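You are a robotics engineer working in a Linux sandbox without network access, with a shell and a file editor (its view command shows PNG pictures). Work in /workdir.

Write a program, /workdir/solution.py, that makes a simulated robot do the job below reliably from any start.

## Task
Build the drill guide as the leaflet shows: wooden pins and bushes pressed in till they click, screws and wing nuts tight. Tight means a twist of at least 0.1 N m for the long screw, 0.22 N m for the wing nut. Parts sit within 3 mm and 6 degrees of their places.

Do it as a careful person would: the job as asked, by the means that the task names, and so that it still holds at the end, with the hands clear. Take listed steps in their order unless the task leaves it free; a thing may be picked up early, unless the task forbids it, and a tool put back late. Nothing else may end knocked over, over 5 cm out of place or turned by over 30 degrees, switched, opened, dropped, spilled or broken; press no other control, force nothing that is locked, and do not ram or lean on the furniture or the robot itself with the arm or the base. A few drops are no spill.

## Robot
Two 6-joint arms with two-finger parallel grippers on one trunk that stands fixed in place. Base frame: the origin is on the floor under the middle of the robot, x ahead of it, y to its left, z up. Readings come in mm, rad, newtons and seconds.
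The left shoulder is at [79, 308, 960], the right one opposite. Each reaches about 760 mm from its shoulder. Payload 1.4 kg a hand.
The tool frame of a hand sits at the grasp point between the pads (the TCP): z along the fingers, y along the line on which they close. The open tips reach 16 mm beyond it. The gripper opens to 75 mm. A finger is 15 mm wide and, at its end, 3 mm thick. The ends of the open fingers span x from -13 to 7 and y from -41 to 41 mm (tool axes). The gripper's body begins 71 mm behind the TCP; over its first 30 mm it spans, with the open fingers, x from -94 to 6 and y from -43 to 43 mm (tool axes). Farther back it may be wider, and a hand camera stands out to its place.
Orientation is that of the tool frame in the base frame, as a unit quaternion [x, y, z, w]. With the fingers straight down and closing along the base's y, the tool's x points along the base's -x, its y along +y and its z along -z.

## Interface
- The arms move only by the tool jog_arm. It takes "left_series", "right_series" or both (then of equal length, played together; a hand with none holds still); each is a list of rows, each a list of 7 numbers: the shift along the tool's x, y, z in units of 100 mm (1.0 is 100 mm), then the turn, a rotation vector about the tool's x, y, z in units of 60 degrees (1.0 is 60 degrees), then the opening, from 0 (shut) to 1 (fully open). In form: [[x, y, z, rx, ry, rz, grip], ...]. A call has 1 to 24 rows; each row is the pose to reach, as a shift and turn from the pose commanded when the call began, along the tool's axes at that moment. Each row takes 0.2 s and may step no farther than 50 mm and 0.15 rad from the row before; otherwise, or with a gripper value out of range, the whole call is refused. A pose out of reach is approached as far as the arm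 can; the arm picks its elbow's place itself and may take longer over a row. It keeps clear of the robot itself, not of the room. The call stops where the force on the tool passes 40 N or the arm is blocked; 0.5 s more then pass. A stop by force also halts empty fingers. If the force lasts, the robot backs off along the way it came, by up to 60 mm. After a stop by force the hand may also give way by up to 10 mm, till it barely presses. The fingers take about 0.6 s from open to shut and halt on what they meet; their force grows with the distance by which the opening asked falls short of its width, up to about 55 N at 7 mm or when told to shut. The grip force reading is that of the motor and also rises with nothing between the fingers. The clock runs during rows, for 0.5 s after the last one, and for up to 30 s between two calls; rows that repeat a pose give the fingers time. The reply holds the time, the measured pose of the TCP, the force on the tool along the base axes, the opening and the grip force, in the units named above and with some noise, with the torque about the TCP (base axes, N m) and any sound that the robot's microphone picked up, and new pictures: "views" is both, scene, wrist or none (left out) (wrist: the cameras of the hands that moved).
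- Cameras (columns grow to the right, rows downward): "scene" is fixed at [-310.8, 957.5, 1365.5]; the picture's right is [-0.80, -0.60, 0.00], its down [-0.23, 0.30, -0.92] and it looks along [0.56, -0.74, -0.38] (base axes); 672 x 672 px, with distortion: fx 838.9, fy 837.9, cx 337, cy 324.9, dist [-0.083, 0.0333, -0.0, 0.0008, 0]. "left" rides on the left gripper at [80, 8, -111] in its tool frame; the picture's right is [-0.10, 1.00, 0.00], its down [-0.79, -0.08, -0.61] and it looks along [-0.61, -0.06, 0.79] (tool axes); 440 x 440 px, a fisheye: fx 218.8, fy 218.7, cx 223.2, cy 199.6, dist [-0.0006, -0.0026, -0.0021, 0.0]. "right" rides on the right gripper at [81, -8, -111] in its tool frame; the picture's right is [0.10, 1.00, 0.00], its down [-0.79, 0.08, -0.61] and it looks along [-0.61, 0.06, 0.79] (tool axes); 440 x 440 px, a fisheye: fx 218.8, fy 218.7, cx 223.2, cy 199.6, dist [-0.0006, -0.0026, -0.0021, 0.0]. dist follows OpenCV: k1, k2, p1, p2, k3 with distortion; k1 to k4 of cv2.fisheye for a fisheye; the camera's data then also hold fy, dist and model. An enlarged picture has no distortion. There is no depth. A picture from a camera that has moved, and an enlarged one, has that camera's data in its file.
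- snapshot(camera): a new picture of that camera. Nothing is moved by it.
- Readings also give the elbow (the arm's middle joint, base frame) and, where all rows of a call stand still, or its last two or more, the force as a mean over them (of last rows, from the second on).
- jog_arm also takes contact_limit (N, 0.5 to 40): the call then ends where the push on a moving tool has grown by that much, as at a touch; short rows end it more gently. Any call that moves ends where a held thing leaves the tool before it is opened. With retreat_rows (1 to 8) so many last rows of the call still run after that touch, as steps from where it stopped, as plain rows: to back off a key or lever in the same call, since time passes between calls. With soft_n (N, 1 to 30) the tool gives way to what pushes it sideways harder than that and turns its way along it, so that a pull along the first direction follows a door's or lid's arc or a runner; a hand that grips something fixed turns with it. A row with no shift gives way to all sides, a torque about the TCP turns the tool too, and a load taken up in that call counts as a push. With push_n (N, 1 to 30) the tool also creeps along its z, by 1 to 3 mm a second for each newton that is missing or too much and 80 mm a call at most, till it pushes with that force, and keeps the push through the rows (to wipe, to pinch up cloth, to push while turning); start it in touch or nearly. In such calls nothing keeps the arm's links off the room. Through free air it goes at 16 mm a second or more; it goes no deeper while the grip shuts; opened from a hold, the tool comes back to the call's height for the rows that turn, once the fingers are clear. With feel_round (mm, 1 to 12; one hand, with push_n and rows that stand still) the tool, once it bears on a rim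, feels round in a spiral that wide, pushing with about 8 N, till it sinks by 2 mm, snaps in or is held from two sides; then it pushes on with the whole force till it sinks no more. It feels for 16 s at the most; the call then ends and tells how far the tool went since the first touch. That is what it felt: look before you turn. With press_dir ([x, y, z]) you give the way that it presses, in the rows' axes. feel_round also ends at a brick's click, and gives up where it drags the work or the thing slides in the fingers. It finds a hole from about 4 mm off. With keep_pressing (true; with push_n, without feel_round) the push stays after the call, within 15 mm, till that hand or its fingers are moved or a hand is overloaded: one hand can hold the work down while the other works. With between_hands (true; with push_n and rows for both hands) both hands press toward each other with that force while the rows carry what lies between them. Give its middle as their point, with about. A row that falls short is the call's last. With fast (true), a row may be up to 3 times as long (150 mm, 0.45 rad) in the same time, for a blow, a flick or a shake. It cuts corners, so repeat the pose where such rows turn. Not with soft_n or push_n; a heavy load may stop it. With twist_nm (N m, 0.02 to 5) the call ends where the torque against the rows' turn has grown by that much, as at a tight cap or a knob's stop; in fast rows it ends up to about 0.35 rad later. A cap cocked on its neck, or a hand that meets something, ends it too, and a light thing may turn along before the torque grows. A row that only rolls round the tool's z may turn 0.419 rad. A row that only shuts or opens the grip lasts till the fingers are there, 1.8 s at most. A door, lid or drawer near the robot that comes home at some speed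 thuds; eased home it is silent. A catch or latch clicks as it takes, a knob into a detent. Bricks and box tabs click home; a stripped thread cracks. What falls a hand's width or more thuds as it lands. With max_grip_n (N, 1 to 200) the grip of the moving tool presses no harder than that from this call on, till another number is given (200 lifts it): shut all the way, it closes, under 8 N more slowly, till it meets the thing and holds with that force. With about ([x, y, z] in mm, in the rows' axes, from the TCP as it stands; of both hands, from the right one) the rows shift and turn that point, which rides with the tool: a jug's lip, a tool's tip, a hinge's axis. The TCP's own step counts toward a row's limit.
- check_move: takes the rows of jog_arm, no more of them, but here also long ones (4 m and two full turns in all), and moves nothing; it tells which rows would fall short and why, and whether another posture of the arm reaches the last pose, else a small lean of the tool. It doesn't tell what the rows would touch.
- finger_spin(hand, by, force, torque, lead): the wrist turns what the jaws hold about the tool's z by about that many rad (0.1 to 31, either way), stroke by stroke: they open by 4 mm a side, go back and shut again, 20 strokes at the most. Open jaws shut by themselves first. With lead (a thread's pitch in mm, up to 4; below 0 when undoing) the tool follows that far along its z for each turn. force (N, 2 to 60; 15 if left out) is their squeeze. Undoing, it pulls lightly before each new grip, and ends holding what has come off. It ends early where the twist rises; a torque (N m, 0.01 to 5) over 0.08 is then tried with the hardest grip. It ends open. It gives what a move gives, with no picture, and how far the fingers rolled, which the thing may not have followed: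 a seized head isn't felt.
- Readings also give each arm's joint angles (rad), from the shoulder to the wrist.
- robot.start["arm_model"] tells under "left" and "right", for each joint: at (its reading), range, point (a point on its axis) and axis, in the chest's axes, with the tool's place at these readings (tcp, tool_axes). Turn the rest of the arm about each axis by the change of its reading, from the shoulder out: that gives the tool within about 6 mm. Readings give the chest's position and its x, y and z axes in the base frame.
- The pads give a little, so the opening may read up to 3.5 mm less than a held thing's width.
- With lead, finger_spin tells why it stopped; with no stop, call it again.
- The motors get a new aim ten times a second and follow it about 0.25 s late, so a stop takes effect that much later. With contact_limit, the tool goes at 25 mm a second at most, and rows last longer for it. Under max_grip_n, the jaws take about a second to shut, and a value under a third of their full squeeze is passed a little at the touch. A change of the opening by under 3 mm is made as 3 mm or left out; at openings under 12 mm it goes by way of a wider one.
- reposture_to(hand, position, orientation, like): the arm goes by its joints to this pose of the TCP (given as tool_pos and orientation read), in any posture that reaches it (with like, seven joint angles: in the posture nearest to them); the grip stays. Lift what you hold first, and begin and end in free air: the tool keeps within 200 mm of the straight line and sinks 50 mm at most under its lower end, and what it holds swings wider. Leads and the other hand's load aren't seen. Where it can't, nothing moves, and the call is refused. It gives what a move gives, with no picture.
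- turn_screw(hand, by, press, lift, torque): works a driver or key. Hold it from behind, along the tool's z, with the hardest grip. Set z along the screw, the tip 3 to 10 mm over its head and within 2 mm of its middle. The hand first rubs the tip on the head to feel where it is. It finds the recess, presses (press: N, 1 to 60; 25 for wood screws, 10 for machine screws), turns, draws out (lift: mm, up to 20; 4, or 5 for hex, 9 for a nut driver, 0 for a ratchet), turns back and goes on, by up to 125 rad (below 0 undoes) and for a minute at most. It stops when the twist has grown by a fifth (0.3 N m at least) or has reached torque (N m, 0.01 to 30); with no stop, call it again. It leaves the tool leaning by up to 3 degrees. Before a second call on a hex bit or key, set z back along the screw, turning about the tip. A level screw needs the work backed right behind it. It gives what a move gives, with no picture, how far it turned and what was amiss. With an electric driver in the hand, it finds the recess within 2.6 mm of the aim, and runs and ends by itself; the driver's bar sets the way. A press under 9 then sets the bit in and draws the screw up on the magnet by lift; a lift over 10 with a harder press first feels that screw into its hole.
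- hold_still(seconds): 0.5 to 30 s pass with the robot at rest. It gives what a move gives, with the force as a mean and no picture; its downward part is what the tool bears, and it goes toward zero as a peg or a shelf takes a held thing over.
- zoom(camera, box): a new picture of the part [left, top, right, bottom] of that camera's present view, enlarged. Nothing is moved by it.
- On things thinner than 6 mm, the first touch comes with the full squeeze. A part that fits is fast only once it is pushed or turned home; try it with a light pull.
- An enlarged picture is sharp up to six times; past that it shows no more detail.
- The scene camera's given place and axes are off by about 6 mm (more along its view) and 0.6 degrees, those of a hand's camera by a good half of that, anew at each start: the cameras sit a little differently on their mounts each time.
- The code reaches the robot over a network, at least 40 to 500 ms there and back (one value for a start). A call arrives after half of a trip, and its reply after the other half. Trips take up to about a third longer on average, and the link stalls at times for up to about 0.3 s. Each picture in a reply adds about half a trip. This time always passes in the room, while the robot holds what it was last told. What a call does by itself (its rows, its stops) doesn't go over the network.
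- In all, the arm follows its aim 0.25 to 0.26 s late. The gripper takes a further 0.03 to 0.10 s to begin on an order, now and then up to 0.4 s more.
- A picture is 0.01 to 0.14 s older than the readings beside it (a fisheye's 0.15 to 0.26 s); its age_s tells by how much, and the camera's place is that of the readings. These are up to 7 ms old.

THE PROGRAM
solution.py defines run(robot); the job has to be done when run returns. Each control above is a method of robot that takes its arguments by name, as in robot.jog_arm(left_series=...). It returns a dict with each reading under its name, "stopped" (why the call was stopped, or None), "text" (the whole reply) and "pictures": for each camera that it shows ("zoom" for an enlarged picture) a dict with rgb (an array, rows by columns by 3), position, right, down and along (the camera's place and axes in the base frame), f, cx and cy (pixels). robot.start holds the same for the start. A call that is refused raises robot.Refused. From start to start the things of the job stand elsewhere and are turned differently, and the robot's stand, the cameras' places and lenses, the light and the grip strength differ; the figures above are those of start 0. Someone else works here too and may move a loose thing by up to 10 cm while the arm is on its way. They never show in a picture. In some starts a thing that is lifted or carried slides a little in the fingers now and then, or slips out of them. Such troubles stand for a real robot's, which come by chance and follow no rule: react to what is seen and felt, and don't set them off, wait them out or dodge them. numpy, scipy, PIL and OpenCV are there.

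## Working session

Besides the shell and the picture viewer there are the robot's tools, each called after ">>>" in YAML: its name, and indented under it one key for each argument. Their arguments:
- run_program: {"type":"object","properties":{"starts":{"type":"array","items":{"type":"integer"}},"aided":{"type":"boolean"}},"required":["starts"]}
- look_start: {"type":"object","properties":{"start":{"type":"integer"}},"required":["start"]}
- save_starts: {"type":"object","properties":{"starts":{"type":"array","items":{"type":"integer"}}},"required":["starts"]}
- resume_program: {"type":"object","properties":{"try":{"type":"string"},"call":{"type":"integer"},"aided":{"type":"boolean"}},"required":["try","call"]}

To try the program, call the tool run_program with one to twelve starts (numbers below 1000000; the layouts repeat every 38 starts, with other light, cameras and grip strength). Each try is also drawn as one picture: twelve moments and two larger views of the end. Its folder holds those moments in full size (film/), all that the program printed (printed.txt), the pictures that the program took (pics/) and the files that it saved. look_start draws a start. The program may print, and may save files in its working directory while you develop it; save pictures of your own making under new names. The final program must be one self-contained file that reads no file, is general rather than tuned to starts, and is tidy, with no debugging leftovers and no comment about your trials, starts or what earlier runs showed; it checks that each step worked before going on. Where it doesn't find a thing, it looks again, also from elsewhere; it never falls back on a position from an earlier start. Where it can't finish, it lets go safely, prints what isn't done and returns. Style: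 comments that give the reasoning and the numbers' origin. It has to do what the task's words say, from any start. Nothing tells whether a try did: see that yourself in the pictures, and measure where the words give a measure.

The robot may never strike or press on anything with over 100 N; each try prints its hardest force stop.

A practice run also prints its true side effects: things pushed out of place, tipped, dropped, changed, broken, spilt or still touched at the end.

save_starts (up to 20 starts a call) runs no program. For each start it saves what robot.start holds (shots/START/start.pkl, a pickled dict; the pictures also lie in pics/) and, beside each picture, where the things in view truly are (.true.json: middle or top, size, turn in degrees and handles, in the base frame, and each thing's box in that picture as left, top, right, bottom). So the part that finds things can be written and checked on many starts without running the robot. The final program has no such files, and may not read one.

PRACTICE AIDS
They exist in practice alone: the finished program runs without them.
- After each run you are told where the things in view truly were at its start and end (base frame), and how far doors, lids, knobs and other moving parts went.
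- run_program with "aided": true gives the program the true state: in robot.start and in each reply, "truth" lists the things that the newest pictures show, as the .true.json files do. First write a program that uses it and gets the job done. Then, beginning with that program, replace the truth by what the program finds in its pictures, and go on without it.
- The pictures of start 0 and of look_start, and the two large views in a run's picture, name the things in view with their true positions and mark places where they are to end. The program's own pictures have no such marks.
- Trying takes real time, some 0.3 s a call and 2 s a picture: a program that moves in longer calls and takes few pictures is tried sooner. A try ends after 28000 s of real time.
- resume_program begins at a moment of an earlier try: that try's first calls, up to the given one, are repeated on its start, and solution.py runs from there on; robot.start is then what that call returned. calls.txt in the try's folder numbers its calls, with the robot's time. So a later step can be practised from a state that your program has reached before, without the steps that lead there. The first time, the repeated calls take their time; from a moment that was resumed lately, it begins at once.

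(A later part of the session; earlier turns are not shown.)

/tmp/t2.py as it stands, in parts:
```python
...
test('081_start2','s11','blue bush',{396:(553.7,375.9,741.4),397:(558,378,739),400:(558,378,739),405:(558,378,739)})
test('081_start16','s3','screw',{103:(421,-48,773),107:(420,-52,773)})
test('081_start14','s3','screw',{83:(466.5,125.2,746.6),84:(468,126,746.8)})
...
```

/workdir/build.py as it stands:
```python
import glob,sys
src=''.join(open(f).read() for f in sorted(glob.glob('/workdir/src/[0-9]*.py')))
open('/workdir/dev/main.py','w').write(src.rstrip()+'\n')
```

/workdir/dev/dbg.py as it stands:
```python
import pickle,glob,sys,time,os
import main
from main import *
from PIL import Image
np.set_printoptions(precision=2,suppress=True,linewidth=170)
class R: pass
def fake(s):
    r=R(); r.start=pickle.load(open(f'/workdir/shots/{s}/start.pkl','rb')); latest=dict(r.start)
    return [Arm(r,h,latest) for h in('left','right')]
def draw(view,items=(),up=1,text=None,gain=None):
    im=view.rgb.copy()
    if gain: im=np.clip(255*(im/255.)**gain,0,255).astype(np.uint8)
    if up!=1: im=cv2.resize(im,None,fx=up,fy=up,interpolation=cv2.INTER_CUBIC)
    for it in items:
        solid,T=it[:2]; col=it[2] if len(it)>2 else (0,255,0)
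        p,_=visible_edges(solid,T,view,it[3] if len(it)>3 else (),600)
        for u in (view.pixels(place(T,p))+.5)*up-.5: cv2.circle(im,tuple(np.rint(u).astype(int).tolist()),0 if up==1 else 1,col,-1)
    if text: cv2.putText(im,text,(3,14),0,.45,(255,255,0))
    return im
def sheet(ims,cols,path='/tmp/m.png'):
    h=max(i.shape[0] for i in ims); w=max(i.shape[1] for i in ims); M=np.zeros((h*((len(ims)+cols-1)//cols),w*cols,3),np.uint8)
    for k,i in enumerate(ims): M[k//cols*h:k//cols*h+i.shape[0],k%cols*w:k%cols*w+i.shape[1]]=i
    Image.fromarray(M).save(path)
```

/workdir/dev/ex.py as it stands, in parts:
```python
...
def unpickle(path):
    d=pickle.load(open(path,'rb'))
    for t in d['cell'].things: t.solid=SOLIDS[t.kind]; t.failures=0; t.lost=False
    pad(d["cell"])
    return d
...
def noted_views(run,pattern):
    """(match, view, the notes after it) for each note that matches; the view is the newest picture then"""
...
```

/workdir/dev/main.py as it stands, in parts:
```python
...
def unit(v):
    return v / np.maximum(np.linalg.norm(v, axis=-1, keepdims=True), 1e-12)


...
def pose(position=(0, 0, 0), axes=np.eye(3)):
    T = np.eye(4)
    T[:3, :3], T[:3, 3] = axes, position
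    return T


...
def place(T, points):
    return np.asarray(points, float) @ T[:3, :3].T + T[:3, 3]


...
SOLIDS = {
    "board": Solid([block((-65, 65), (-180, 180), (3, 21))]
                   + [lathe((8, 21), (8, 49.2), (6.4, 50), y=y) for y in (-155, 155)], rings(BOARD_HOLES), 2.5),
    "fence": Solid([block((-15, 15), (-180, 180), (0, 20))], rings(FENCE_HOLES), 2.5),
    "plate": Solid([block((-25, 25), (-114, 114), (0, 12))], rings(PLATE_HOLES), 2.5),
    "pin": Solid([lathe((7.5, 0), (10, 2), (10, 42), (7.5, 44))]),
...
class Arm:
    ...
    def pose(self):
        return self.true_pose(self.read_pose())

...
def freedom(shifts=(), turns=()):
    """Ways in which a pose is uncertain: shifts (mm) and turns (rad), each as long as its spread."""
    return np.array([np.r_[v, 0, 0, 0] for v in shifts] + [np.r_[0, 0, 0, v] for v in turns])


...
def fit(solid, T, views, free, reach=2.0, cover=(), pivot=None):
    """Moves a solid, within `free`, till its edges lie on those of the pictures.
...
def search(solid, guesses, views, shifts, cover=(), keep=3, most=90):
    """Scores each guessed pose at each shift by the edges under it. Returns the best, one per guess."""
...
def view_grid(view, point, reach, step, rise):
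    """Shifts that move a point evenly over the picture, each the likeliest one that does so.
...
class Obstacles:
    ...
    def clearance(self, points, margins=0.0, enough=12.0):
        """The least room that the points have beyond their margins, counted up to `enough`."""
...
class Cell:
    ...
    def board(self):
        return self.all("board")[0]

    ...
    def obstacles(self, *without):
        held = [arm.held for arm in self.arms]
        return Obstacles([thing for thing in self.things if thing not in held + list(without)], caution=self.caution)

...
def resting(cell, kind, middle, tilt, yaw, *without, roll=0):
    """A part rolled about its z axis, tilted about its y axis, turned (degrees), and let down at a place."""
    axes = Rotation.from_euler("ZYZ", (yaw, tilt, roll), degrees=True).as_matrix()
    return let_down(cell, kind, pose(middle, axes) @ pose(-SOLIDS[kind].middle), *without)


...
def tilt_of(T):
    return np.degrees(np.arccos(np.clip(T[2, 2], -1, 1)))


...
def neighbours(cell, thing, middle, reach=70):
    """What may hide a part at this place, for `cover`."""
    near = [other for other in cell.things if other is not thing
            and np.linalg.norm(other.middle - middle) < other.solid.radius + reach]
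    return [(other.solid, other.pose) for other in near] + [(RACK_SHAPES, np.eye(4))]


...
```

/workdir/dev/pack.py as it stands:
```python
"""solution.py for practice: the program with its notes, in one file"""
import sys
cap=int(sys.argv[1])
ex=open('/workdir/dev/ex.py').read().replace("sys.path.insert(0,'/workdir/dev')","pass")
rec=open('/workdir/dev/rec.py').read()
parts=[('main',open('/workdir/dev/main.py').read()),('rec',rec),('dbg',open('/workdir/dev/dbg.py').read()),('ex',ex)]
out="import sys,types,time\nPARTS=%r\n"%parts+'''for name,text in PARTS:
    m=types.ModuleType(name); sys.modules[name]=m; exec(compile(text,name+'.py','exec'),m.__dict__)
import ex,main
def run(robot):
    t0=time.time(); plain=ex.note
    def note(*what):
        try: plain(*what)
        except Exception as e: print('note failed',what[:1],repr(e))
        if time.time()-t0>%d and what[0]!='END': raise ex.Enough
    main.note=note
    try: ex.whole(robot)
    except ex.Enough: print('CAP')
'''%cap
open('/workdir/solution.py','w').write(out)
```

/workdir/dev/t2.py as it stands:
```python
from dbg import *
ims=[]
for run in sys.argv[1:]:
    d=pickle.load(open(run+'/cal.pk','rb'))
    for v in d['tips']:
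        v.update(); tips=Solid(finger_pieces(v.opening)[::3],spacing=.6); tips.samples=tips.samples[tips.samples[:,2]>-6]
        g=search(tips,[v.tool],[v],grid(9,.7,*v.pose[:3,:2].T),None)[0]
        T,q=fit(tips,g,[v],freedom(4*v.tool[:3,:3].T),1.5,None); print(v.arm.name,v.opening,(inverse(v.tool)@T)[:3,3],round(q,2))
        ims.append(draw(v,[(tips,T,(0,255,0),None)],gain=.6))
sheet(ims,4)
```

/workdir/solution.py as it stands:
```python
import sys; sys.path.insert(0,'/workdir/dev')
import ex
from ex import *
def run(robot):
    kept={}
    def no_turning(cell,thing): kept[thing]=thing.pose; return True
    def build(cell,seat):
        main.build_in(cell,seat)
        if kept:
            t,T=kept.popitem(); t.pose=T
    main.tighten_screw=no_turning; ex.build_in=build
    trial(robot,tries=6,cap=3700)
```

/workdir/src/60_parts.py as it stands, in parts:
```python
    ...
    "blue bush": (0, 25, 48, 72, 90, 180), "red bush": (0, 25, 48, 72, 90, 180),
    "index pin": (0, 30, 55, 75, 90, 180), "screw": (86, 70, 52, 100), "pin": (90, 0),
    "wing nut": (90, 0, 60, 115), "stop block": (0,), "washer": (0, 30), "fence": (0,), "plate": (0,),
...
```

View /tmp/m.png

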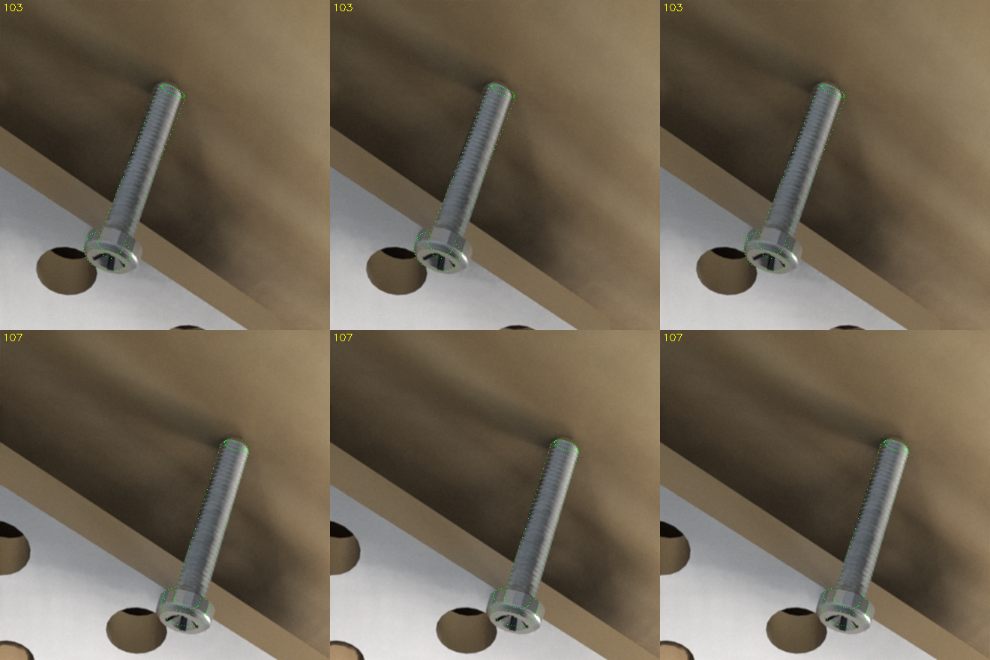

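```bash
cd /workdir && export OMP_NUM_THREADS=1; cat > /tmp/t3.py <<'E'
import sys; sys.path.insert(0,'/workdir/dev')
from ex import *
run='081_start16'
cell,out=noted_views(run,r'look screw .* #(103|107)$')
cell2=unpickle(f'/workdir/runs/{run}/s3.pk')['cell']
print(cell2.board.pose[:3,3],[(t.kind,t.middle) for t in cell2.things if t.kind in('plate','fence')])
ims=[]
for m,lv,after in out[:2]:
    v=lv(); mid=np.array((420,-41,777.)); S=SOLIDS['screw']
    thing=min([t for t in cell2.things if t.kind=='screw' and not t.seat],key=lambda t:np.linalg.norm(t.middle-mid))
    cover=neighbours(cell2,thing,mid); others=cell2.obstacles(thing); ray=unit(mid-v.eye)
    for tilt in (30,38,45,52,60,70,84):
        P=[resting(cell2,'screw',mid,tilt,yaw,thing) for yaw in range(0,360,5)]
        g=search(S,P,[v],view_grid(v,mid,12,0.8,0.55),cover,keep=3)
        T,s=max((fit(S,T,[v],freedom((4*X,4*Y,8*ray),(0.15*X,0.15*Y,0.15*Z)),2,cover) for T in g),key=lambda r:r[1])
        print(m.group(1),tilt,'sup %.2f'%s,'tilt %.0f'%tilt_of(T),place(T,S.middle),'tip',T[:3,3],'clear %.1f'%others.clearance(place(T,S.skin)))
        if tilt in(38,52,70): ims.append(cv2.resize(draw(v,[(S,T,(0,255,0))],text=str(tilt)),(330,330)))
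cv2.imwrite('/tmp/m.png',np.vstack([np.hstack(ims[:3]),np.hstack(ims[3:])])[...,::-1])
E
python /tmp/t3.py
```

```text
[ 438.3 -110.1  742.3] [('plate', array([ 468.2, -111.5,  789.3])), ('fence', array([ 478.2, -111.9,  773.3]))]
103 30 sup 0.77 tilt 27 [415.4 -42.6 781.5] tip [405.8 -43.3 762.8] clear -1.7
103 38 sup 0.63 tilt 52 [423.3 -37.2 768.7] tip [407.2 -41.5 755.9] clear -9.0
103 45 sup 0.64 tilt 46 [421.  -38.6 771.1] tip [406.2 -41.9 756.6] clear -8.5
103 52 sup 0.65 tilt 54 [422.6 -37.7 769.7] tip [406.2 -42.1 757.3] clear -8.1
103 60 sup 0.61 tilt 60 [420.6 -39.  772.1] tip [402.9 -43.1 761.7] clear -3.9
103 70 sup 0.60 tilt 65 [422.2 -38.1 770. ] tip [403.8 -42.7 761. ] clear -4.7
103 84 sup 0.51 tilt 67 [420.2 -39.3 773.1] tip [401.8 -45.3 765. ] clear -0.8
107 30 sup 0.80 tilt 27 [416.9 -44.4 781.3] tip [407.2 -45.  762.7] clear -1.8
107 38 sup 0.67 tilt 47 [418.9 -42.5 777. ] tip [404.  -46.5 762.7] clear -2.4
107 45 sup 0.67 tilt 47 [419.  -42.4 776.8] tip [404.2 -46.4 762.5] clear -2.7
107 52 sup 0.63 tilt 50 [421.  -41.1 775.3] tip [405.6 -45.6 761.8] clear -3.4
107 60 sup 0.61 tilt 62 [422.4 -39.8 772.3] tip [404.9 -46.1 762.6] clear -3.0
107 70 sup 0.61 tilt 63 [422.4 -39.8 772.3] tip [404.9 -46.1 762.7] clear -2.9
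107 84 sup 0.52 tilt 83 [423.7 -38.6 770.3] tip [404.7 -47.3 767.7] clear 1.5
```

```bash
cd /workdir && export OMP_NUM_THREADS=1; sed -i 's/"screw": (86, 70, 52, 100)/"screw": (86, 70, 50, 29, 100)/' src/60_parts.py && python build.py && sed -i 's/103:(421,-48,773),107:(420,-52,773)/103:(421,-45,775),107:(420,-47,775)/' /tmp/t2.py && python /tmp/t2.py; python dev/pack.py 8700; python -c "
import solution; print('ok')"; ls -la solution.py; rm -rf /tmp/src_bak_082; cp -r src /tmp/src_bak_082; df -h /workdir | tail -1; du -sh runs
```

```text
081_start41 120 ray -0.26 sup 0.64 [-1.9  0.2  0.1] tilt 85 higher -3.7 0.7s
081_start41 123 ray -0.30 sup 0.75 [-3.5 -1.1 -0.2] tilt 85 higher -2.3 0.7s
081_start41 124 ray -0.25 sup 0.83 [ 3.   4.1 -0. ] tilt 85 higher -3.5 0.7s
081_start41 131 ray -0.88 sup 0.63 [2.5 2.5 0.2] tilt 83 higher -0.0 0.7s
081_start41 132 ray -0.31 sup 0.76 [-4.  -2.5 -0.6] tilt 85 higher -4.3 0.8s
081_start41 134 ray -0.24 sup 0.74 [ 0.5  0.7 -0.6] tilt 85 higher -6.4 0.8s
081_start41 136 ray -0.32 sup 0.77 [-3.1 -2.2 -0.9] tilt 85 higher -4.2 0.7s
081_start2 396 ray -0.47 sup 0.96 [ 6.5 -0.  -2.9] tilt 74 higher 0.0 0.3s
081_start2 397 ray -0.35 sup 0.96 [ 1.3 -0.6 -0.5] tilt 73 higher -0.4 0.3s
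081_start2 400 ray -0.22 sup 0.94 [ 2.3 -2.6 -0.5] tilt 74 higher -0.4 0.3s
081_start2 405 ray -0.76 sup 0.92 [ 3.8 -2.3 -0.5] tilt 74 higher 0.0 0.3s
081_start16 103 ray -0.85 sup 0.64 [-6.5  1.8  8.1] tilt 27 higher -0.0 0.7s
081_start16 107 ray -0.83 sup 0.67 [-4.1  1.8  8.2] tilt 27 higher -0.0 0.7s
081_start14 83 ray -0.52 sup 0.42 [-9.9 -0.5  0.1] tilt 87 higher -0.2 0.7s
081_start14 84 ray -0.56 sup 0.42 [ 2.6 -0.  -0.2] tilt 85 higher -0.0 0.7s
ok
-rw-r--r-- 1 agent agent 170108 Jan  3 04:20 solution.py
/dev/vda        252G  7.6G   74G  10% /
5.7G	runs
```

>>> run_program:
  starts: [20,21,22,23,24,25,26,27,28,29,30,31]

```text
start 20: the program ran to its end; ended at 3191 s after 1981 calls; force stops 0; side effects: none; picture: runs/082_start20/film.png
truly, at the start (base frame, mm): guide fence middle [455.0, -12.0, 752.0], turned -90.0 degrees; bush plate middle [386.0, -112.0, 748.0], turned 91.0 degrees; stop block middle [440.0, -427.0, 752.0], turned -166.0 degrees; wide washer middle [475.0, -262.0, 753.0], turned -90.0 degrees; stop block middle [363.0, -289.0, 752.0], turned 36.0 degrees; wide washer middle [475.0, -322.0, 753.0], turned -90.0 degrees; index pin middle [373.0, 193.0, 762.0], turned -25.0 degrees; blue drill bush middle [595.0, 367.0, 752.0], turned 29.0 degrees; red drill bush middle [355.0, 382.0, 752.0], turned 91.0 degrees; blue drill bush middle [444.0, 238.0, 752.0], turned -9.0 degrees; red drill bush middle [368.0, 157.0, 752.0], turned 178.0 degrees; blue drill bush middle [580.0, 203.0, 752.0], turned 34.0 degrees; red drill bush middle [335.0, 81.0, 752.0], turned 133.0 degrees; blue drill bush middle [396.0, 58.0, 752.0], turned -35.0 degrees; locating pin middle [525.0, 388.0, 764.0], turned -90.0 degrees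; long screw middle [486.0, 226.0, 746.0], turned 101.0 degrees
truly, at the end (base frame, mm): guide fence middle [495.0, -31.0, 773.0], turned -91.0 degrees; bush plate middle [486.0, -31.0, 789.0], turned -91.0 degrees; stop block middle [453.0, -186.0, 773.0], turned -91.0 degrees; wide washer middle [458.0, 124.0, 784.0], turned -46.0 degrees; stop block middle [458.0, 124.0, 773.0], turned 89.0 degrees; wide washer middle [453.0, -185.0, 784.0], turned -68.0 degrees; index pin middle [496.0, -30.0, 804.0], turned 19.0 degrees; blue drill bush middle [472.0, -127.0, 795.0], turned -11.0 degrees; red drill bush middle [472.0, -95.0, 795.0], turned 1.0 degrees; blue drill bush middle [473.0, 1.0, 795.0], turned -15.0 degrees; red drill bush middle [473.0, -31.0, 795.0], turned 42.0 degrees; blue drill bush middle [474.0, 65.0, 795.0], turned 35.0 degrees; red drill bush middle [474.0, 33.0, 795.0], turned 141.0 degrees; blue drill bush middle [472.0, -63.0, 795.0], turned -153.0 degrees; locating pin middle [495.0, -79.0, 773.0], turned -123.0 degrees; long screw middle [497.0, 49.0, 778.0], turned -96.0 degrees
[1981] SAY The drill guide is built.
[1981] END t=3191 cpu=147

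start 21: the program ran to its end; ended at 5246 s after 2567 calls; force stops 0; side effects: none; picture: runs/082_start21/film.png
truly, at the start (base frame, mm): guide fence middle [351.0, -146.0, 752.0], turned -94.0 degrees; bush plate middle [267.0, -238.0, 748.0], turned 83.0 degrees; stop block middle [257.0, -511.0, 752.0], turned -83.0 degrees; wide washer middle [375.0, -362.0, 753.0], turned -90.0 degrees; stop block middle [358.0, -494.0, 752.0], turned -169.0 degrees; wide washer middle [375.0, -422.0, 753.0], turned -90.0 degrees; index pin middle [485.0, 128.0, 762.0], turned 135.0 degrees; blue drill bush middle [290.0, 86.0, 752.0], turned 50.0 degrees; red drill bush middle [268.0, 178.0, 752.0], turned 72.0 degrees; blue drill bush middle [248.0, -86.0, 752.0], turned -103.0 degrees; red drill bush middle [339.0, 305.0, 752.0], turned -46.0 degrees; blue drill bush middle [363.0, 144.0, 752.0], turned -163.0 degrees; red drill bush middle [432.0, 329.0, 752.0], turned 179.0 degrees; blue drill bush middle [251.0, 105.0, 752.0], turned 108.0 degrees; locating pin middle [425.0, 288.0, 764.0], turned -90.0 degrees; long screw middle [480.0, 301.0, 746.0], turned 132.0 degrees
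truly, at the end (base frame, mm): guide fence middle [520.0, -118.0, 773.0], turned -100.0 degrees; bush plate middle [510.0, -116.0, 789.0], turned -100.0 degrees; stop block middle [453.0, -264.0, 773.0], turned 80.0 degrees; wide washer middle [507.0, 42.0, 784.0], turned -62.0 degrees; stop block middle [507.0, 42.0, 773.0], turned -99.0 degrees; wide washer middle [454.0, -264.0, 784.0], turned -77.0 degrees; index pin middle [485.0, 128.0, 762.0], turned 135.0 degrees; blue drill bush middle [492.0, -145.0, 795.0], turned 97.0 degrees; red drill bush middle [509.0, -50.0, 795.0], turned 64.0 degrees; blue drill bush middle [504.0, -82.0, 795.0], turned -114.0 degrees; red drill bush middle [498.0, -113.0, 795.0], turned -152.0 degrees; blue drill bush middle [515.0, -19.0, 795.0], turned 178.0 degrees; red drill bush middle [486.0, -176.0, 795.0], turned -149.0 degrees; blue drill bush middle [480.0, -208.0, 795.0], turned 107.0 degrees; long screw middle [507.0, -196.0, 778.0], turned 22.0 degrees; wing nut middle [507.0, 42.0, 795.0], turned -171.0 degrees
[1321] TROUBLE the wing nut is not where it was seen
[1421] TROUBLE the wing nut is nowhere to be seen
[1685] TROUBLE no wing nut is to be seen
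[1767] TROUBLE no wing nut is to be seen
[1849] TROUBLE no wing nut is to be seen
[1931] TROUBLE no wing nut is to be seen
[2012] TROUBLE no wing nut is to be seen
[2092] TROUBLE no wing nut is to be seen
[2173] TROUBLE no wing nut is to be seen
[2252] TROUBLE no wing nut is to be seen
[2333] TROUBLE no wing nut is to be seen
[2413] TROUBLE no wing nut is to be seen
[2488] TROUBLE no wing nut is to be seen
[2566] TROUBLE no wing nut is to be seen
[2567] SAY Not done: wing nut, index pin.
[2567] END t=5246 cpu=321

start 22: the program ran to its end; ended at 5320 s after 2199 calls; force stops 0; side effects: none; picture: runs/082_start22/film.png
truly, at the start (base frame, mm): guide fence middle [405.0, 38.0, 752.0], turned -90.0 degrees; bush plate middle [334.0, -24.0, 748.0], turned -91.0 degrees; stop block middle [417.0, -374.0, 752.0], turned 41.0 degrees; wide washer middle [425.0, -212.0, 753.0], turned -90.0 degrees; stop block middle [562.0, -193.0, 752.0], turned -106.0 degrees; wide washer middle [425.0, -272.0, 753.0], turned -90.0 degrees; index pin middle [306.0, 267.0, 762.0], turned 83.0 degrees; blue drill bush middle [433.0, 402.0, 753.0], turned 19.0 degrees; red drill bush middle [318.0, 229.0, 752.0], turned 84.0 degrees; blue drill bush middle [357.0, 483.0, 752.0], turned 16.0 degrees; red drill bush middle [306.0, 305.0, 752.0], turned 83.0 degrees; blue drill bush middle [335.0, 185.0, 752.0], turned 85.0 degrees; red drill bush middle [318.0, 396.0, 752.0], turned -56.0 degrees; blue drill bush middle [514.0, 244.0, 752.0], turned 139.0 degrees; locating pin middle [475.0, 438.0, 764.0], turned -90.0 degrees; long screw middle [433.0, 272.0, 746.0], turned 32.0 degrees
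truly, at the end (base frame, mm): guide fence middle [552.0, 43.0, 773.0], turned -87.0 degrees; bush plate middle [542.0, 43.0, 789.0], turned -86.0 degrees; stop block middle [417.0, -374.0, 752.0], turned 41.0 degrees; wide washer middle [425.0, -212.0, 753.0], turned -90.0 degrees; stop block middle [562.0, -193.0, 752.0], turned -106.0 degrees; wide washer middle [425.0, -272.0, 753.0], turned -90.0 degrees; index pin middle [306.0, 267.0, 762.0], turned 83.0 degrees; blue drill bush middle [433.0, 402.0, 752.0], turned 19.0 degrees; red drill bush middle [318.0, 229.0, 752.0], turned 84.0 degrees; blue drill bush middle [357.0, 483.0, 752.0], turned 16.0 degrees; red drill bush middle [306.0, 305.0, 752.0], turned 83.0 degrees; blue drill bush middle [335.0, 185.0, 752.0], turned 85.0 degrees; red drill bush middle [318.0, 396.0, 752.0], turned -56.0 degrees; blue drill bush middle [389.0, 247.0, 752.0], turned -101.0 degrees; locating pin middle [554.0, -5.0, 773.0], turned -164.0 degrees; long screw middle [393.0, -52.0, 746.0], turned 40.0 degrees
[114] TROUBLE the board is not where it was seen
[149] TROUBLE the board is not where it was seen
[173] TROUBLE the board is not where it was seen
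[197] TROUBLE the board is not where it was seen
[221] TROUBLE the board is not where it was seen
[245] TROUBLE the board is not where it was seen
[269] TROUBLE the board is not where it was seen
[293] TROUBLE the board is not where it was seen
[317] TROUBLE the board is not where it was seen
[341] TROUBLE the board is not where it was seen
[365] TROUBLE the board is not where it was seen
[389] TROUBLE the board is not where it was seen
[613] TROUBLE the board is not where it was seen
[657] TROUBLE the board is not where it was seen
[702] TROUBLE the board is not where it was seen
[750] TROUBLE the board is not where it was seen
[793] TROUBLE the board is not where it was seen
[817] TROUBLE the board is not where it was seen
[841] TROUBLE the board is not where it was seen
[865] TROUBLE the board is not where it was seen
[889] TROUBLE the board is not where it was seen
[913] TROUBLE the board is not where it was seen
[937] TROUBLE the board is not where it was seen
[961] TROUBLE the board is not where it was seen
[983] TROUBLE the screw is not where it was seen
[1141] TROUBLE the screw is not home
[1209] TROUBLE the screw is not where it was seen
[1314] TROUBLE the screw is nowhere to be seen
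[1392] TROUBLE no screw is to be seen
[1473] TROUBLE no screw is to be seen
[1577] TROUBLE the screw is not where it was seen
[1672] TROUBLE the screw is nowhere to be seen
[1761] TROUBLE the screw is not where it was seen
[1865] TROUBLE the screw is nowhere to be seen
[1944] TROUBLE no screw is to be seen
[2022] TROUBLE no screw is to be seen
[2102] TROUBLE no screw is to be seen
[2197] TROUBLE the screw is not where it was seen
[2199] SAY Not done: screw, blue bush, red bush, blue bush, red bush, blue bush, red bush, blue bush, stop block, stop block, washer, washer, wing nut, wing nut, index pin.
[2199] END t=5320 cpu=606

start 23: the program ran to its end; ended at 4011 s after 2238 calls; force stops 1, the hardest at 40 N; side effects: jig washer2 is still touched; picture: runs/082_start23/film.png
truly, at the start (base frame, mm): guide fence middle [355.0, -62.0, 752.0], turned -90.0 degrees; bush plate middle [285.0, -62.0, 748.0], turned -90.0 degrees; stop block middle [297.0, -456.0, 752.0], turned -138.0 degrees; wide washer middle [375.0, -312.0, 753.0], turned -90.0 degrees; stop block middle [385.0, -477.0, 752.0], turned -81.0 degrees; wide washer middle [375.0, -372.0, 753.0], turned -90.0 degrees; index pin middle [439.0, 386.0, 762.0], turned -9.0 degrees; blue drill bush middle [385.0, 267.0, 752.0], turned 34.0 degrees; red drill bush middle [231.0, 399.0, 740.0], turned 107.0 degrees; blue drill bush middle [485.0, 302.0, 752.0], turned -54.0 degrees; red drill bush middle [258.0, 91.0, 752.0], turned -155.0 degrees; blue drill bush middle [473.0, 149.0, 752.0], turned 101.0 degrees; red drill bush middle [339.0, 360.0, 752.0], turned -15.0 degrees; blue drill bush middle [266.0, 347.0, 752.0], turned 71.0 degrees; locating pin middle [425.0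, 338.0, 764.0], turned -90.0 degrees; long screw middle [271.0, 276.0, 746.0], turned 28.0 degrees
truly, at the end (base frame, mm): guide fence middle [514.0, -60.0, 773.0], turned -90.0 degrees; bush plate middle [504.0, -60.0, 789.0], turned -90.0 degrees; stop block middle [471.0, -215.0, 773.0], turned -91.0 degrees; wide washer middle [475.0, 95.0, 784.0], turned -46.0 degrees; stop block middle [474.0, 96.0, 773.0], turned 90.0 degrees; wide washer middle [471.0, -214.0, 787.0], turned -22.0 degrees; index pin middle [439.0, 386.0, 762.0], turned -9.0 degrees; blue drill bush middle [491.0, -28.0, 795.0], turned -30.0 degrees; red drill bush middle [490.0, -124.0, 795.0], turned 66.0 degrees; blue drill bush middle [491.0, -92.0, 795.0], turned -129.0 degrees; red drill bush middle [491.0, 4.0, 795.0], turned -164.0 degrees; blue drill bush middle [491.0, 36.0, 795.0], turned 49.0 degrees; red drill bush middle [491.0, -60.0, 795.0], turned -135.0 degrees; blue drill bush middle [490.0, -156.0, 795.0], turned 44.0 degrees; long screw middle [513.0, -140.0, 778.0], turned 101.0 degrees; wing nut middle [477.0, -456.0, 750.0], turned 151.0 degrees
[231] TROUBLE the pin is not home
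[255] TROUBLE the pin is not home
[478] TROUBLE the fence does not go in
[689] TROUBLE the fence does not go in
[908] TROUBLE the fence does not go in
[1553] TROUBLE the red bush is not where it was seen
[2238] END t=4011 cpu=162
CAP

start 24: the program ran to its end; ended at 4483 s after 2850 calls; force stops 1, the hardest at 52 N; side effects: jig fence is still touched; picture: runs/082_start24/film.png
truly, at the start (base frame, mm): guide fence middle [405.0, -112.0, 752.0], turned -90.0 degrees; bush plate middle [331.0, -1.0, 748.0], turned 90.0 degrees; stop block middle [498.0, -495.0, 752.0], turned 103.0 degrees; wide washer middle [425.0, -362.0, 753.0], turned -90.0 degrees; stop block middle [402.0, -532.0, 752.0], turned 74.0 degrees; wide washer middle [425.0, -422.0, 753.0], turned -90.0 degrees; index pin middle [431.0, 283.0, 762.0], turned -51.0 degrees; blue drill bush middle [536.0, 283.0, 752.0], turned -74.0 degrees; red drill bush middle [543.0, 129.0, 752.0], turned 61.0 degrees; blue drill bush middle [306.0, 289.0, 752.0], turned 67.0 degrees; red drill bush middle [314.0, 235.0, 752.0], turned -134.0 degrees; blue drill bush middle [319.0, 145.0, 752.0], turned 101.0 degrees; red drill bush middle [422.0, 375.0, 740.0], turned -127.0 degrees; blue drill bush middle [515.0, 188.0, 752.0], turned 116.0 degrees; locating pin middle [475.0, 288.0, 764.0], turned -90.0 degrees; long screw middle [552.0, 165.0, 746.0], turned 59.0 degrees
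truly, at the end (base frame, mm): guide fence middle [503.0, -114.0, 823.0], turned -91.0 degrees; bush plate middle [332.0, -1.0, 748.0], turned 90.0 degrees; stop block middle [498.0, -495.0, 752.0], turned 103.0 degrees; wide washer middle [426.0, -362.0, 753.0], turned -90.0 degrees; stop block middle [402.0, -532.0, 752.0], turned 74.0 degrees; wide washer middle [426.0, -422.0, 753.0], turned -90.0 degrees; index pin middle [432.0, 283.0, 762.0], turned -51.0 degrees; blue drill bush middle [537.0, 283.0, 752.0], turned -74.0 degrees; red drill bush middle [544.0, 129.0, 752.0], turned 61.0 degrees; blue drill bush middle [307.0, 289.0, 752.0], turned 67.0 degrees; red drill bush middle [315.0, 235.0, 752.0], turned -134.0 degrees; blue drill bush middle [320.0, 145.0, 752.0], turned 101.0 degrees; red drill bush middle [422.0, 375.0, 740.0], turned -127.0 degrees; blue drill bush middle [516.0, 188.0, 752.0], turned 116.0 degrees; locating pin middle [544.0, -160.0, 772.0], turned -98.0 degrees; long screw middle [552.0, 166.0, 746.0], turned 59.0 degrees
[494] TROUBLE the fence does not go in
[709] TROUBLE the fence does not go in
[927] TROUBLE the fence does not go in
[1139] TROUBLE the fence does not go in
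[1349] TROUBLE the fence does not go in
[1567] TROUBLE the fence does not go in
[1787] TROUBLE the fence does not go in
[2000] TROUBLE the fence does not go in
[2233] TROUBLE the fence does not go in
[2448] TROUBLE the fence does not go in
[2669] TROUBLE the fence does not go in
[2850] END t=4482 cpu=144
CAP

start 25: the program ran to its end; ended at 5558 s after 3068 calls; force stops 0; side effects: none; picture: runs/082_start25/film.png
truly, at the start (base frame, mm): guide fence middle [455.0, -62.0, 752.0], turned -90.0 degrees; bush plate middle [385.0, -62.0, 748.0], turned -90.0 degrees; stop block middle [624.0, -428.0, 752.0], turned 112.0 degrees; wide washer middle [475.0, -312.0, 753.0], turned -90.0 degrees; stop block middle [518.0, -473.0, 752.0], turned 141.0 degrees; wide washer middle [475.0, -372.0, 753.0], turned -90.0 degrees; index pin middle [581.0, 177.0, 762.0], turned -28.0 degrees; blue drill bush middle [400.0, 126.0, 752.0], turned -176.0 degrees; red drill bush middle [469.0, 347.0, 752.0], turned -104.0 degrees; blue drill bush middle [344.0, 261.0, 752.0], turned 155.0 degrees; red drill bush middle [331.0, 327.0, 752.0], turned -69.0 degrees; blue drill bush middle [566.0, 293.0, 752.0], turned 50.0 degrees; red drill bush middle [540.0, 368.0, 752.0], turned -119.0 degrees; blue drill bush middle [354.0, 213.0, 752.0], turned 9.0 degrees; locating pin middle [525.0, 338.0, 764.0], turned -90.0 degrees; long screw middle [344.0, 403.0, 740.0], turned 112.0 degrees
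truly, at the end (base frame, mm): guide fence middle [505.0, -60.0, 773.0], turned -89.0 degrees; bush plate middle [496.0, -60.0, 789.0], turned -90.0 degrees; stop block middle [463.0, 95.0, 773.0], turned 92.0 degrees; wide washer middle [463.0, 96.0, 784.0], turned -50.0 degrees; stop block middle [467.0, -214.0, 773.0], turned 91.0 degrees; wide washer middle [467.0, -215.0, 784.0], turned -114.0 degrees; index pin middle [581.0, 177.0, 762.0], turned -28.0 degrees; blue drill bush middle [482.0, 36.0, 795.0], turned -87.0 degrees; red drill bush middle [482.0, 4.0, 795.0], turned -179.0 degrees; blue drill bush middle [483.0, -92.0, 795.0], turned 150.0 degrees; red drill bush middle [483.0, -60.0, 795.0], turned -83.0 degrees; blue drill bush middle [483.0, -156.0, 795.0], turned -10.0 degrees; red drill bush middle [483.0, -124.0, 795.0], turned 178.0 degrees; blue drill bush middle [483.0, -28.0, 795.0], turned 10.0 degrees; long screw middle [506.0, -139.0, 778.0], turned -2.0 degrees; wing nut middle [483.0, 66.0, 781.0], turned -19.0 degrees
[293] TROUBLE the pin is not home
[300] TROUBLE the pin does not show in its seat
[583] TROUBLE the screw is not where it was seen
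[688] TROUBLE the screw is nowhere to be seen
[791] TROUBLE the screw has slipped out of the fingers
[1825] TROUBLE the wing nut is not in its seat
[1929] TROUBLE the wing nut is nowhere to be seen
[2242] TROUBLE no wing nut is to be seen
[2325] TROUBLE no wing nut is to be seen
[2408] TROUBLE no wing nut is to be seen
[2493] TROUBLE no wing nut is to be seen
[2578] TROUBLE no wing nut is to be seen
[2662] TROUBLE no wing nut is to be seen
[2743] TROUBLE no wing nut is to be seen
[2824] TROUBLE no wing nut is to be seen
[2908] TROUBLE no wing nut is to be seen
[2990] TROUBLE no wing nut is to be seen
[3068] END t=5558 cpu=432
CAP

start 26: the program ran to its end; ended at 3527 s after 1864 calls; force stops 0; side effects: none; picture: runs/082_start26/film.png
truly, at the start (base frame, mm): guide fence middle [505.0, -62.0, 752.0], turned -90.0 degrees; bush plate middle [435.0, -62.0, 748.0], turned -90.0 degrees; stop block middle [608.0, -298.0, 752.0], turned 19.0 degrees; wide washer middle [525.0, -312.0, 753.0], turned -90.0 degrees; stop block middle [494.0, -431.0, 752.0], turned 126.0 degrees; wide washer middle [525.0, -372.0, 753.0], turned -90.0 degrees; index pin middle [429.0, 355.0, 762.0], turned 175.0 degrees; blue drill bush middle [475.0, 156.0, 752.0], turned -97.0 degrees; red drill bush middle [542.0, 229.0, 752.0], turned -12.0 degrees; blue drill bush middle [487.0, 197.0, 752.0], turned -173.0 degrees; red drill bush middle [397.0, 319.0, 752.0], turned 62.0 degrees; blue drill bush middle [500.0, 365.0, 752.0], turned 65.0 degrees; red drill bush middle [650.0, 249.0, 752.0], turned 73.0 degrees; blue drill bush middle [389.0, 115.0, 752.0], turned 127.0 degrees; locating pin middle [575.0, 338.0, 764.0], turned -90.0 degrees;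 long screw middle [423.0, 167.0, 746.0], turned 73.0 degrees
truly, at the end (base frame, mm): guide fence middle [496.0, -51.0, 773.0], turned -91.0 degrees; bush plate middle [486.0, -51.0, 789.0], turned -91.0 degrees; stop block middle [458.0, 104.0, 773.0], turned 89.0 degrees; wide washer middle [458.0, 104.0, 784.0], turned -65.0 degrees; stop block middle [453.0, -206.0, 773.0], turned 89.0 degrees; wide washer middle [454.0, -206.0, 784.0], turned -43.0 degrees; index pin middle [498.0, -51.0, 804.0], turned 173.0 degrees; blue drill bush middle [475.0, 45.0, 795.0], turned 40.0 degrees; red drill bush middle [474.0, 13.0, 795.0], turned 15.0 degrees; blue drill bush middle [474.0, -19.0, 795.0], turned -167.0 degrees; red drill bush middle [472.0, -115.0, 795.0], turned 58.0 degrees; blue drill bush middle [472.0, -147.0, 795.0], turned -42.0 degrees; red drill bush middle [473.0, -51.0, 795.0], turned 80.0 degrees; blue drill bush middle [473.0, -83.0, 795.0], turned 31.0 degrees; locating pin middle [495.0, -99.0, 773.0], turned -60.0 degrees; long screw middle [497.0, 29.0, 778.0], turned 57.0 degrees
[156] TROUBLE the screw does not sit in the fingers as it was taken
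[1864] SAY The drill guide is built.
[1864] END t=3527 cpu=145

start 27: the program ran to its end; ended at 4426 s after 2100 calls; force stops 1, the hardest at 40 N; side effects: none; picture: runs/082_start27/film.png
truly, at the start (base frame, mm): guide fence middle [405.0, -12.0, 752.0], turned -90.0 degrees; bush plate middle [335.0, -12.0, 748.0], turned -90.0 degrees; stop block middle [309.0, -255.0, 752.0], turned -174.0 degrees; wide washer middle [425.0, -262.0, 753.0], turned -90.0 degrees; stop block middle [572.0, -289.0, 752.0], turned 20.0 degrees; wide washer middle [425.0, -322.0, 753.0], turned -90.0 degrees; index pin middle [544.0, 290.0, 762.0], turned 135.0 degrees; blue drill bush middle [434.0, 226.0, 752.0], turned -13.0 degrees; red drill bush middle [520.0, 231.0, 752.0], turned -178.0 degrees; blue drill bush middle [535.0, 364.0, 752.0], turned 10.0 degrees; red drill bush middle [507.0, 307.0, 750.0], turned -64.0 degrees; blue drill bush middle [536.0, 418.0, 752.0], turned -19.0 degrees; red drill bush middle [391.0, 425.0, 752.0], turned 139.0 degrees; blue drill bush middle [382.0, 363.0, 752.0], turned -159.0 degrees; locating pin middle [475.0, 388.0, 764.0], turned -90.0 degrees; long screw middle [296.0, 157.0, 746.0], turned 6.0 degrees
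truly, at the end (base frame, mm): guide fence middle [496.0, -20.0, 773.0], turned -92.0 degrees; bush plate middle [487.0, -20.0, 789.0], turned -92.0 degrees; stop block middle [460.0, 135.0, 773.0], turned 88.0 degrees; wide washer middle [460.0, 135.0, 784.0], turned -47.0 degrees; stop block middle [452.0, -175.0, 773.0], turned 88.0 degrees; wide washer middle [452.0, -174.0, 784.0], turned 58.0 degrees; index pin middle [544.0, 290.0, 762.0], turned 135.0 degrees; blue drill bush middle [477.0, 76.0, 795.0], turned -52.0 degrees; red drill bush middle [474.0, -20.0, 795.0], turned 75.0 degrees; blue drill bush middle [470.0, -116.0, 795.0], turned -40.0 degrees; red drill bush middle [471.0, -84.0, 795.0], turned 107.0 degrees; blue drill bush middle [473.0, -52.0, 795.0], turned -57.0 degrees; long screw middle [494.0, -100.0, 778.0], turned 28.0 degrees; wing nut middle [562.0, -410.0, 749.0], turned 76.0 degrees; long screw middle [498.0, 60.0, 778.0], turned -132.0 degrees; wing nut middle [460.0, 136.0, 795.0], turned 175.0 degrees
[300] TROUBLE the pin is not home
[322] TROUBLE the pin is not home
[970] TROUBLE the blue bush could not be taken
[1356] TROUBLE the left arm was stopped: a pose was out of reach
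[1764] TROUBLE the wing nut is not where it was seen
[1811] TROUBLE the wing nut could not be taken
[1846] TROUBLE the wing nut could not be taken
[1881] TROUBLE the wing nut could not be taken
[1916] TROUBLE the wing nut could not be taken
[1952] TROUBLE the wing nut could not be taken
[1987] TROUBLE the wing nut could not be taken
[2022] TROUBLE the wing nut could not be taken
[2057] TROUBLE the wing nut could not be taken
[2092] TROUBLE the wing nut could not be taken
[2100] END t=4426 cpu=772
CAP

start 28: the program ran to its end; ended at 3676 s after 1863 calls; force stops 1, the hardest at 40 N; side effects: jig nut1 is still touched; picture: runs/082_start28/film.png
truly, at the start (base frame, mm): guide fence middle [455.0, -12.0, 752.0], turned -90.0 degrees; bush plate middle [385.0, -12.0, 748.0], turned -90.0 degrees; stop block middle [614.0, -235.0, 752.0], turned 41.0 degrees; wide washer middle [475.0, -262.0, 753.0], turned -90.0 degrees; stop block middle [392.0, -183.0, 752.0], turned 33.0 degrees; wide washer middle [475.0, -322.0, 753.0], turned -90.0 degrees; index pin middle [575.0, 217.0, 762.0], turned -128.0 degrees; blue drill bush middle [598.0, 264.0, 752.0], turned -103.0 degrees; red drill bush middle [554.0, 280.0, 752.0], turned -174.0 degrees; blue drill bush middle [465.0, 407.0, 752.0], turned 103.0 degrees; red drill bush middle [483.0, 326.0, 752.0], turned 144.0 degrees; blue drill bush middle [380.0, 228.0, 752.0], turned -66.0 degrees; red drill bush middle [338.0, 192.0, 752.0], turned 75.0 degrees; blue drill bush middle [383.0, 177.0, 752.0], turned -62.0 degrees; locating pin middle [525.0, 388.0, 764.0], turned -90.0 degrees; long screw middle [493.0, 362.0, 746.0], turned 121.0 degrees
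truly, at the end (base frame, mm): guide fence middle [494.0, -29.0, 773.0], turned -91.0 degrees; bush plate middle [484.0, -29.0, 789.0], turned -91.0 degrees; stop block middle [456.0, 125.0, 773.0], turned -91.0 degrees; wide washer middle [456.0, 126.0, 784.0], turned -113.0 degrees; stop block middle [451.0, -185.0, 773.0], turned 90.0 degrees; wide washer middle [451.0, -184.0, 784.0], turned -159.0 degrees; index pin middle [575.0, 217.0, 762.0], turned -128.0 degrees; blue drill bush middle [470.0, -125.0, 795.0], turned -95.0 degrees; red drill bush middle [471.0, -29.0, 795.0], turned 168.0 degrees; blue drill bush middle [471.0, -61.0, 795.0], turned 75.0 degrees; red drill bush middle [470.0, -93.0, 795.0], turned 111.0 degrees; blue drill bush middle [472.0, 3.0, 795.0], turned -126.0 degrees; red drill bush middle [472.0, 35.0, 795.0], turned 33.0 degrees; blue drill bush middle [473.0, 67.0, 795.0], turned -95.0 degrees; locating pin middle [493.0, -77.0, 773.0], turned 150.0 degrees; long screw middle [493.0, -110.0, 778.0], turned -25.0 degrees
[1177] TROUBLE the blue bush is not where it was seen
[1863] END t=3675 cpu=151
CAP

start 29: the program ran to its end; ended at 3641 s after 2383 calls; force stops 0; side effects: none; picture: runs/082_start29/film.png
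truly, at the start (base frame, mm): guide fence middle [405.0, 38.0, 752.0], turned -90.0 degrees; bush plate middle [335.0, 38.0, 748.0], turned -90.0 degrees; stop block middle [473.0, -374.0, 752.0], turned 163.0 degrees; wide washer middle [425.0, -212.0, 753.0], turned -90.0 degrees; stop block middle [335.0, -372.0, 752.0], turned -115.0 degrees; wide washer middle [425.0, -272.0, 753.0], turned -90.0 degrees; index pin middle [343.0, 272.0, 762.0], turned -25.0 degrees; blue drill bush middle [383.0, 406.0, 752.0], turned -87.0 degrees; red drill bush middle [407.0, 469.0, 752.0], turned -68.0 degrees; blue drill bush middle [321.0, 374.0, 752.0], turned -35.0 degrees; red drill bush middle [473.0, 502.0, 740.0], turned -86.0 degrees; blue drill bush middle [514.0, 357.0, 752.0], turned 135.0 degrees; red drill bush middle [427.0, 294.0, 752.0], turned -4.0 degrees; blue drill bush middle [299.0, 317.0, 752.0], turned -86.0 degrees; locating pin middle [475.0, 438.0, 764.0], turned -90.0 degrees; long screw middle [510.0, 326.0, 746.0], turned 69.0 degrees
truly, at the end (base frame, mm): guide fence middle [479.0, 24.0, 773.0], turned -92.0 degrees; bush plate middle [470.0, 25.0, 789.0], turned -92.0 degrees; stop block middle [445.0, 181.0, 773.0], turned -92.0 degrees; wide washer middle [445.0, 181.0, 784.0], turned -91.0 degrees; stop block middle [434.0, -129.0, 773.0], turned -92.0 degrees; wide washer middle [433.0, -129.0, 784.0], turned 56.0 degrees; index pin middle [481.0, 25.0, 804.0], turned 18.0 degrees; blue drill bush middle [453.0, -71.0, 795.0], turned -112.0 degrees; red drill bush middle [457.0, 25.0, 795.0], turned -27.0 degrees; blue drill bush middle [455.0, -7.0, 795.0], turned -25.0 degrees; red drill bush middle [454.0, -39.0, 795.0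], turned -104.0 degrees; blue drill bush middle [460.0, 121.0, 795.0], turned 112.0 degrees; red drill bush middle [459.0, 89.0, 795.0], turned 16.0 degrees; blue drill bush middle [458.0, 57.0, 795.0], turned -142.0 degrees; locating pin middle [477.0, -24.0, 773.0], turned -164.0 degrees; long screw middle [482.0, 104.0, 778.0], turned -32.0 degrees
[538] TROUBLE the fence does not go in
[1970] TROUBLE the wing nut could not be taken
[2382] SAY The drill guide is built.
[2382] END t=3642 cpu=219

start 30: the program ran to its end; ended at 3057 s after 1872 calls; force stops 0; side effects: none; picture: runs/082_start30/film.png
truly, at the start (base frame, mm): guide fence middle [405.0, -12.0, 752.0], turned -90.0 degrees; bush plate middle [335.0, -12.0, 748.0], turned -90.0 degrees; stop block middle [335.0, -243.0, 752.0], turned 36.0 degrees; wide washer middle [425.0, -262.0, 753.0], turned -90.0 degrees; stop block middle [569.0, -288.0, 752.0], turned -16.0 degrees; wide washer middle [425.0, -322.0, 753.0], turned -90.0 degrees; index pin middle [511.0, 331.0, 762.0], turned 97.0 degrees; blue drill bush middle [529.0, 281.0, 752.0], turned -30.0 degrees; red drill bush middle [286.0, 236.0, 752.0], turned -145.0 degrees; blue drill bush middle [283.0, 418.0, 752.0], turned -146.0 degrees; red drill bush middle [313.0, 183.0, 752.0], turned 79.0 degrees; blue drill bush middle [290.0, 355.0, 752.0], turned -62.0 degrees; red drill bush middle [443.0, 422.0, 752.0], turned -7.0 degrees; blue drill bush middle [555.0, 200.0, 752.0], turned -2.0 degrees; locating pin middle [475.0, 388.0, 764.0], turned -90.0 degrees; long screw middle [530.0, 242.0, 746.0], turned 63.0 degrees
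truly, at the end (base frame, mm): guide fence middle [499.0, -3.0, 773.0], turned -90.0 degrees; bush plate middle [490.0, -3.0, 789.0], turned -90.0 degrees; stop block middle [458.0, 153.0, 773.0], turned -90.0 degrees; wide washer middle [458.0, 152.0, 784.0], turned -66.0 degrees; stop block middle [459.0, -158.0, 773.0], turned -90.0 degrees; wide washer middle [459.0, -158.0, 784.0], turned -112.0 degrees; index pin middle [501.0, -3.0, 804.0], turned 78.0 degrees; blue drill bush middle [477.0, 29.0, 795.0], turned -67.0 degrees; red drill bush middle [477.0, -3.0, 795.0], turned 159.0 degrees; blue drill bush middle [477.0, -99.0, 795.0], turned 82.0 degrees; red drill bush middle [477.0, 61.0, 795.0], turned 109.0 degrees; blue drill bush middle [477.0, -35.0, 795.0], turned -143.0 degrees; red drill bush middle [477.0, -67.0, 795.0], turned 16.0 degrees; blue drill bush middle [476.0, 93.0, 795.0], turned -132.0 degrees; locating pin middle [499.0, -50.0, 773.0], turned 162.0 degrees; long screw middle [499.0, 78.0, 778.0], turned 74.0 degrees
[1236] TROUBLE the left arm was stopped: a pose was out of reach
[1872] SAY The drill guide is built.
[1872] END t=3057 cpu=159

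start 31: the program ran to its end; ended at 4884 s after 2502 calls; force stops 0; side effects: none; picture: runs/082_start31/film.png
truly, at the start (base frame, mm): guide fence middle [505.0, -62.0, 752.0], turned -90.0 degrees; bush plate middle [438.0, -130.0, 748.0], turned 86.0 degrees; stop block middle [511.0, -444.0, 752.0], turned 166.0 degrees; wide washer middle [525.0, -312.0, 753.0], turned -90.0 degrees; stop block middle [438.0, -433.0, 752.0], turned 179.0 degrees; wide washer middle [525.0, -372.0, 753.0], turned -90.0 degrees; index pin middle [385.0, 81.0, 762.0], turned 167.0 degrees; blue drill bush middle [539.0, 369.0, 752.0], turned 80.0 degrees; red drill bush middle [442.0, 31.0, 752.0], turned -53.0 degrees; blue drill bush middle [641.0, 363.0, 752.0], turned -58.0 degrees; red drill bush middle [407.0, 169.0, 752.0], turned 151.0 degrees; blue drill bush middle [429.0, 363.0, 752.0], turned 138.0 degrees; red drill bush middle [382.0, 305.0, 752.0], turned 17.0 degrees; blue drill bush middle [540.0, 180.0, 752.0], turned 104.0 degrees; locating pin middle [575.0, 338.0, 764.0], turned -90.0 degrees; long screw middle [422.0, 133.0, 746.0], turned -17.0 degrees
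truly, at the end (base frame, mm): guide fence middle [491.0, -49.0, 773.0], turned -90.0 degrees; bush plate middle [481.0, -49.0, 789.0], turned -90.0 degrees; stop block middle [511.0, -444.0, 752.0], turned 166.0 degrees; wide washer middle [525.0, -312.0, 753.0], turned -90.0 degrees; stop block middle [438.0, -433.0, 752.0], turned 179.0 degrees; wide washer middle [525.0, -372.0, 753.0], turned -90.0 degrees; index pin middle [466.0, -352.0, 762.0], turned 167.0 degrees; blue drill bush middle [469.0, -81.0, 795.0], turned 25.0 degrees; blue drill bush middle [641.0, 363.0, 752.0], turned -58.0 degrees; red drill bush middle [468.0, 15.0, 795.0], turned -158.0 degrees; blue drill bush middle [468.0, -17.0, 795.0], turned 78.0 degrees; red drill bush middle [468.0, -49.0, 795.0], turned 31.0 degrees; blue drill bush middle [468.0, 47.0, 795.0], turned 78.0 degrees; locating pin middle [491.0, -96.0, 773.0], turned 151.0 degrees; long screw middle [491.0, -128.0, 778.0], turned -49.0 degrees; wing nut middle [564.0, -465.0, 750.0], turned 98.0 degrees
[917] TROUBLE the screw does not go in
[1553] TROUBLE the red bush is not where it was seen
[1654] TROUBLE the red bush is nowhere to be seen
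[1738] TROUBLE no red bush is to be seen
[1824] TROUBLE no red bush is to be seen
[1907] TROUBLE no red bush is to be seen
[1993] TROUBLE no red bush is to be seen
[2078] TROUBLE no red bush is to be seen
[2164] TROUBLE no red bush is to be seen
[2251] TROUBLE no red bush is to be seen
[2336] TROUBLE no red bush is to be seen
[2422] TROUBLE no red bush is to be seen
[2502] END t=4884 cpu=269
CAP
```

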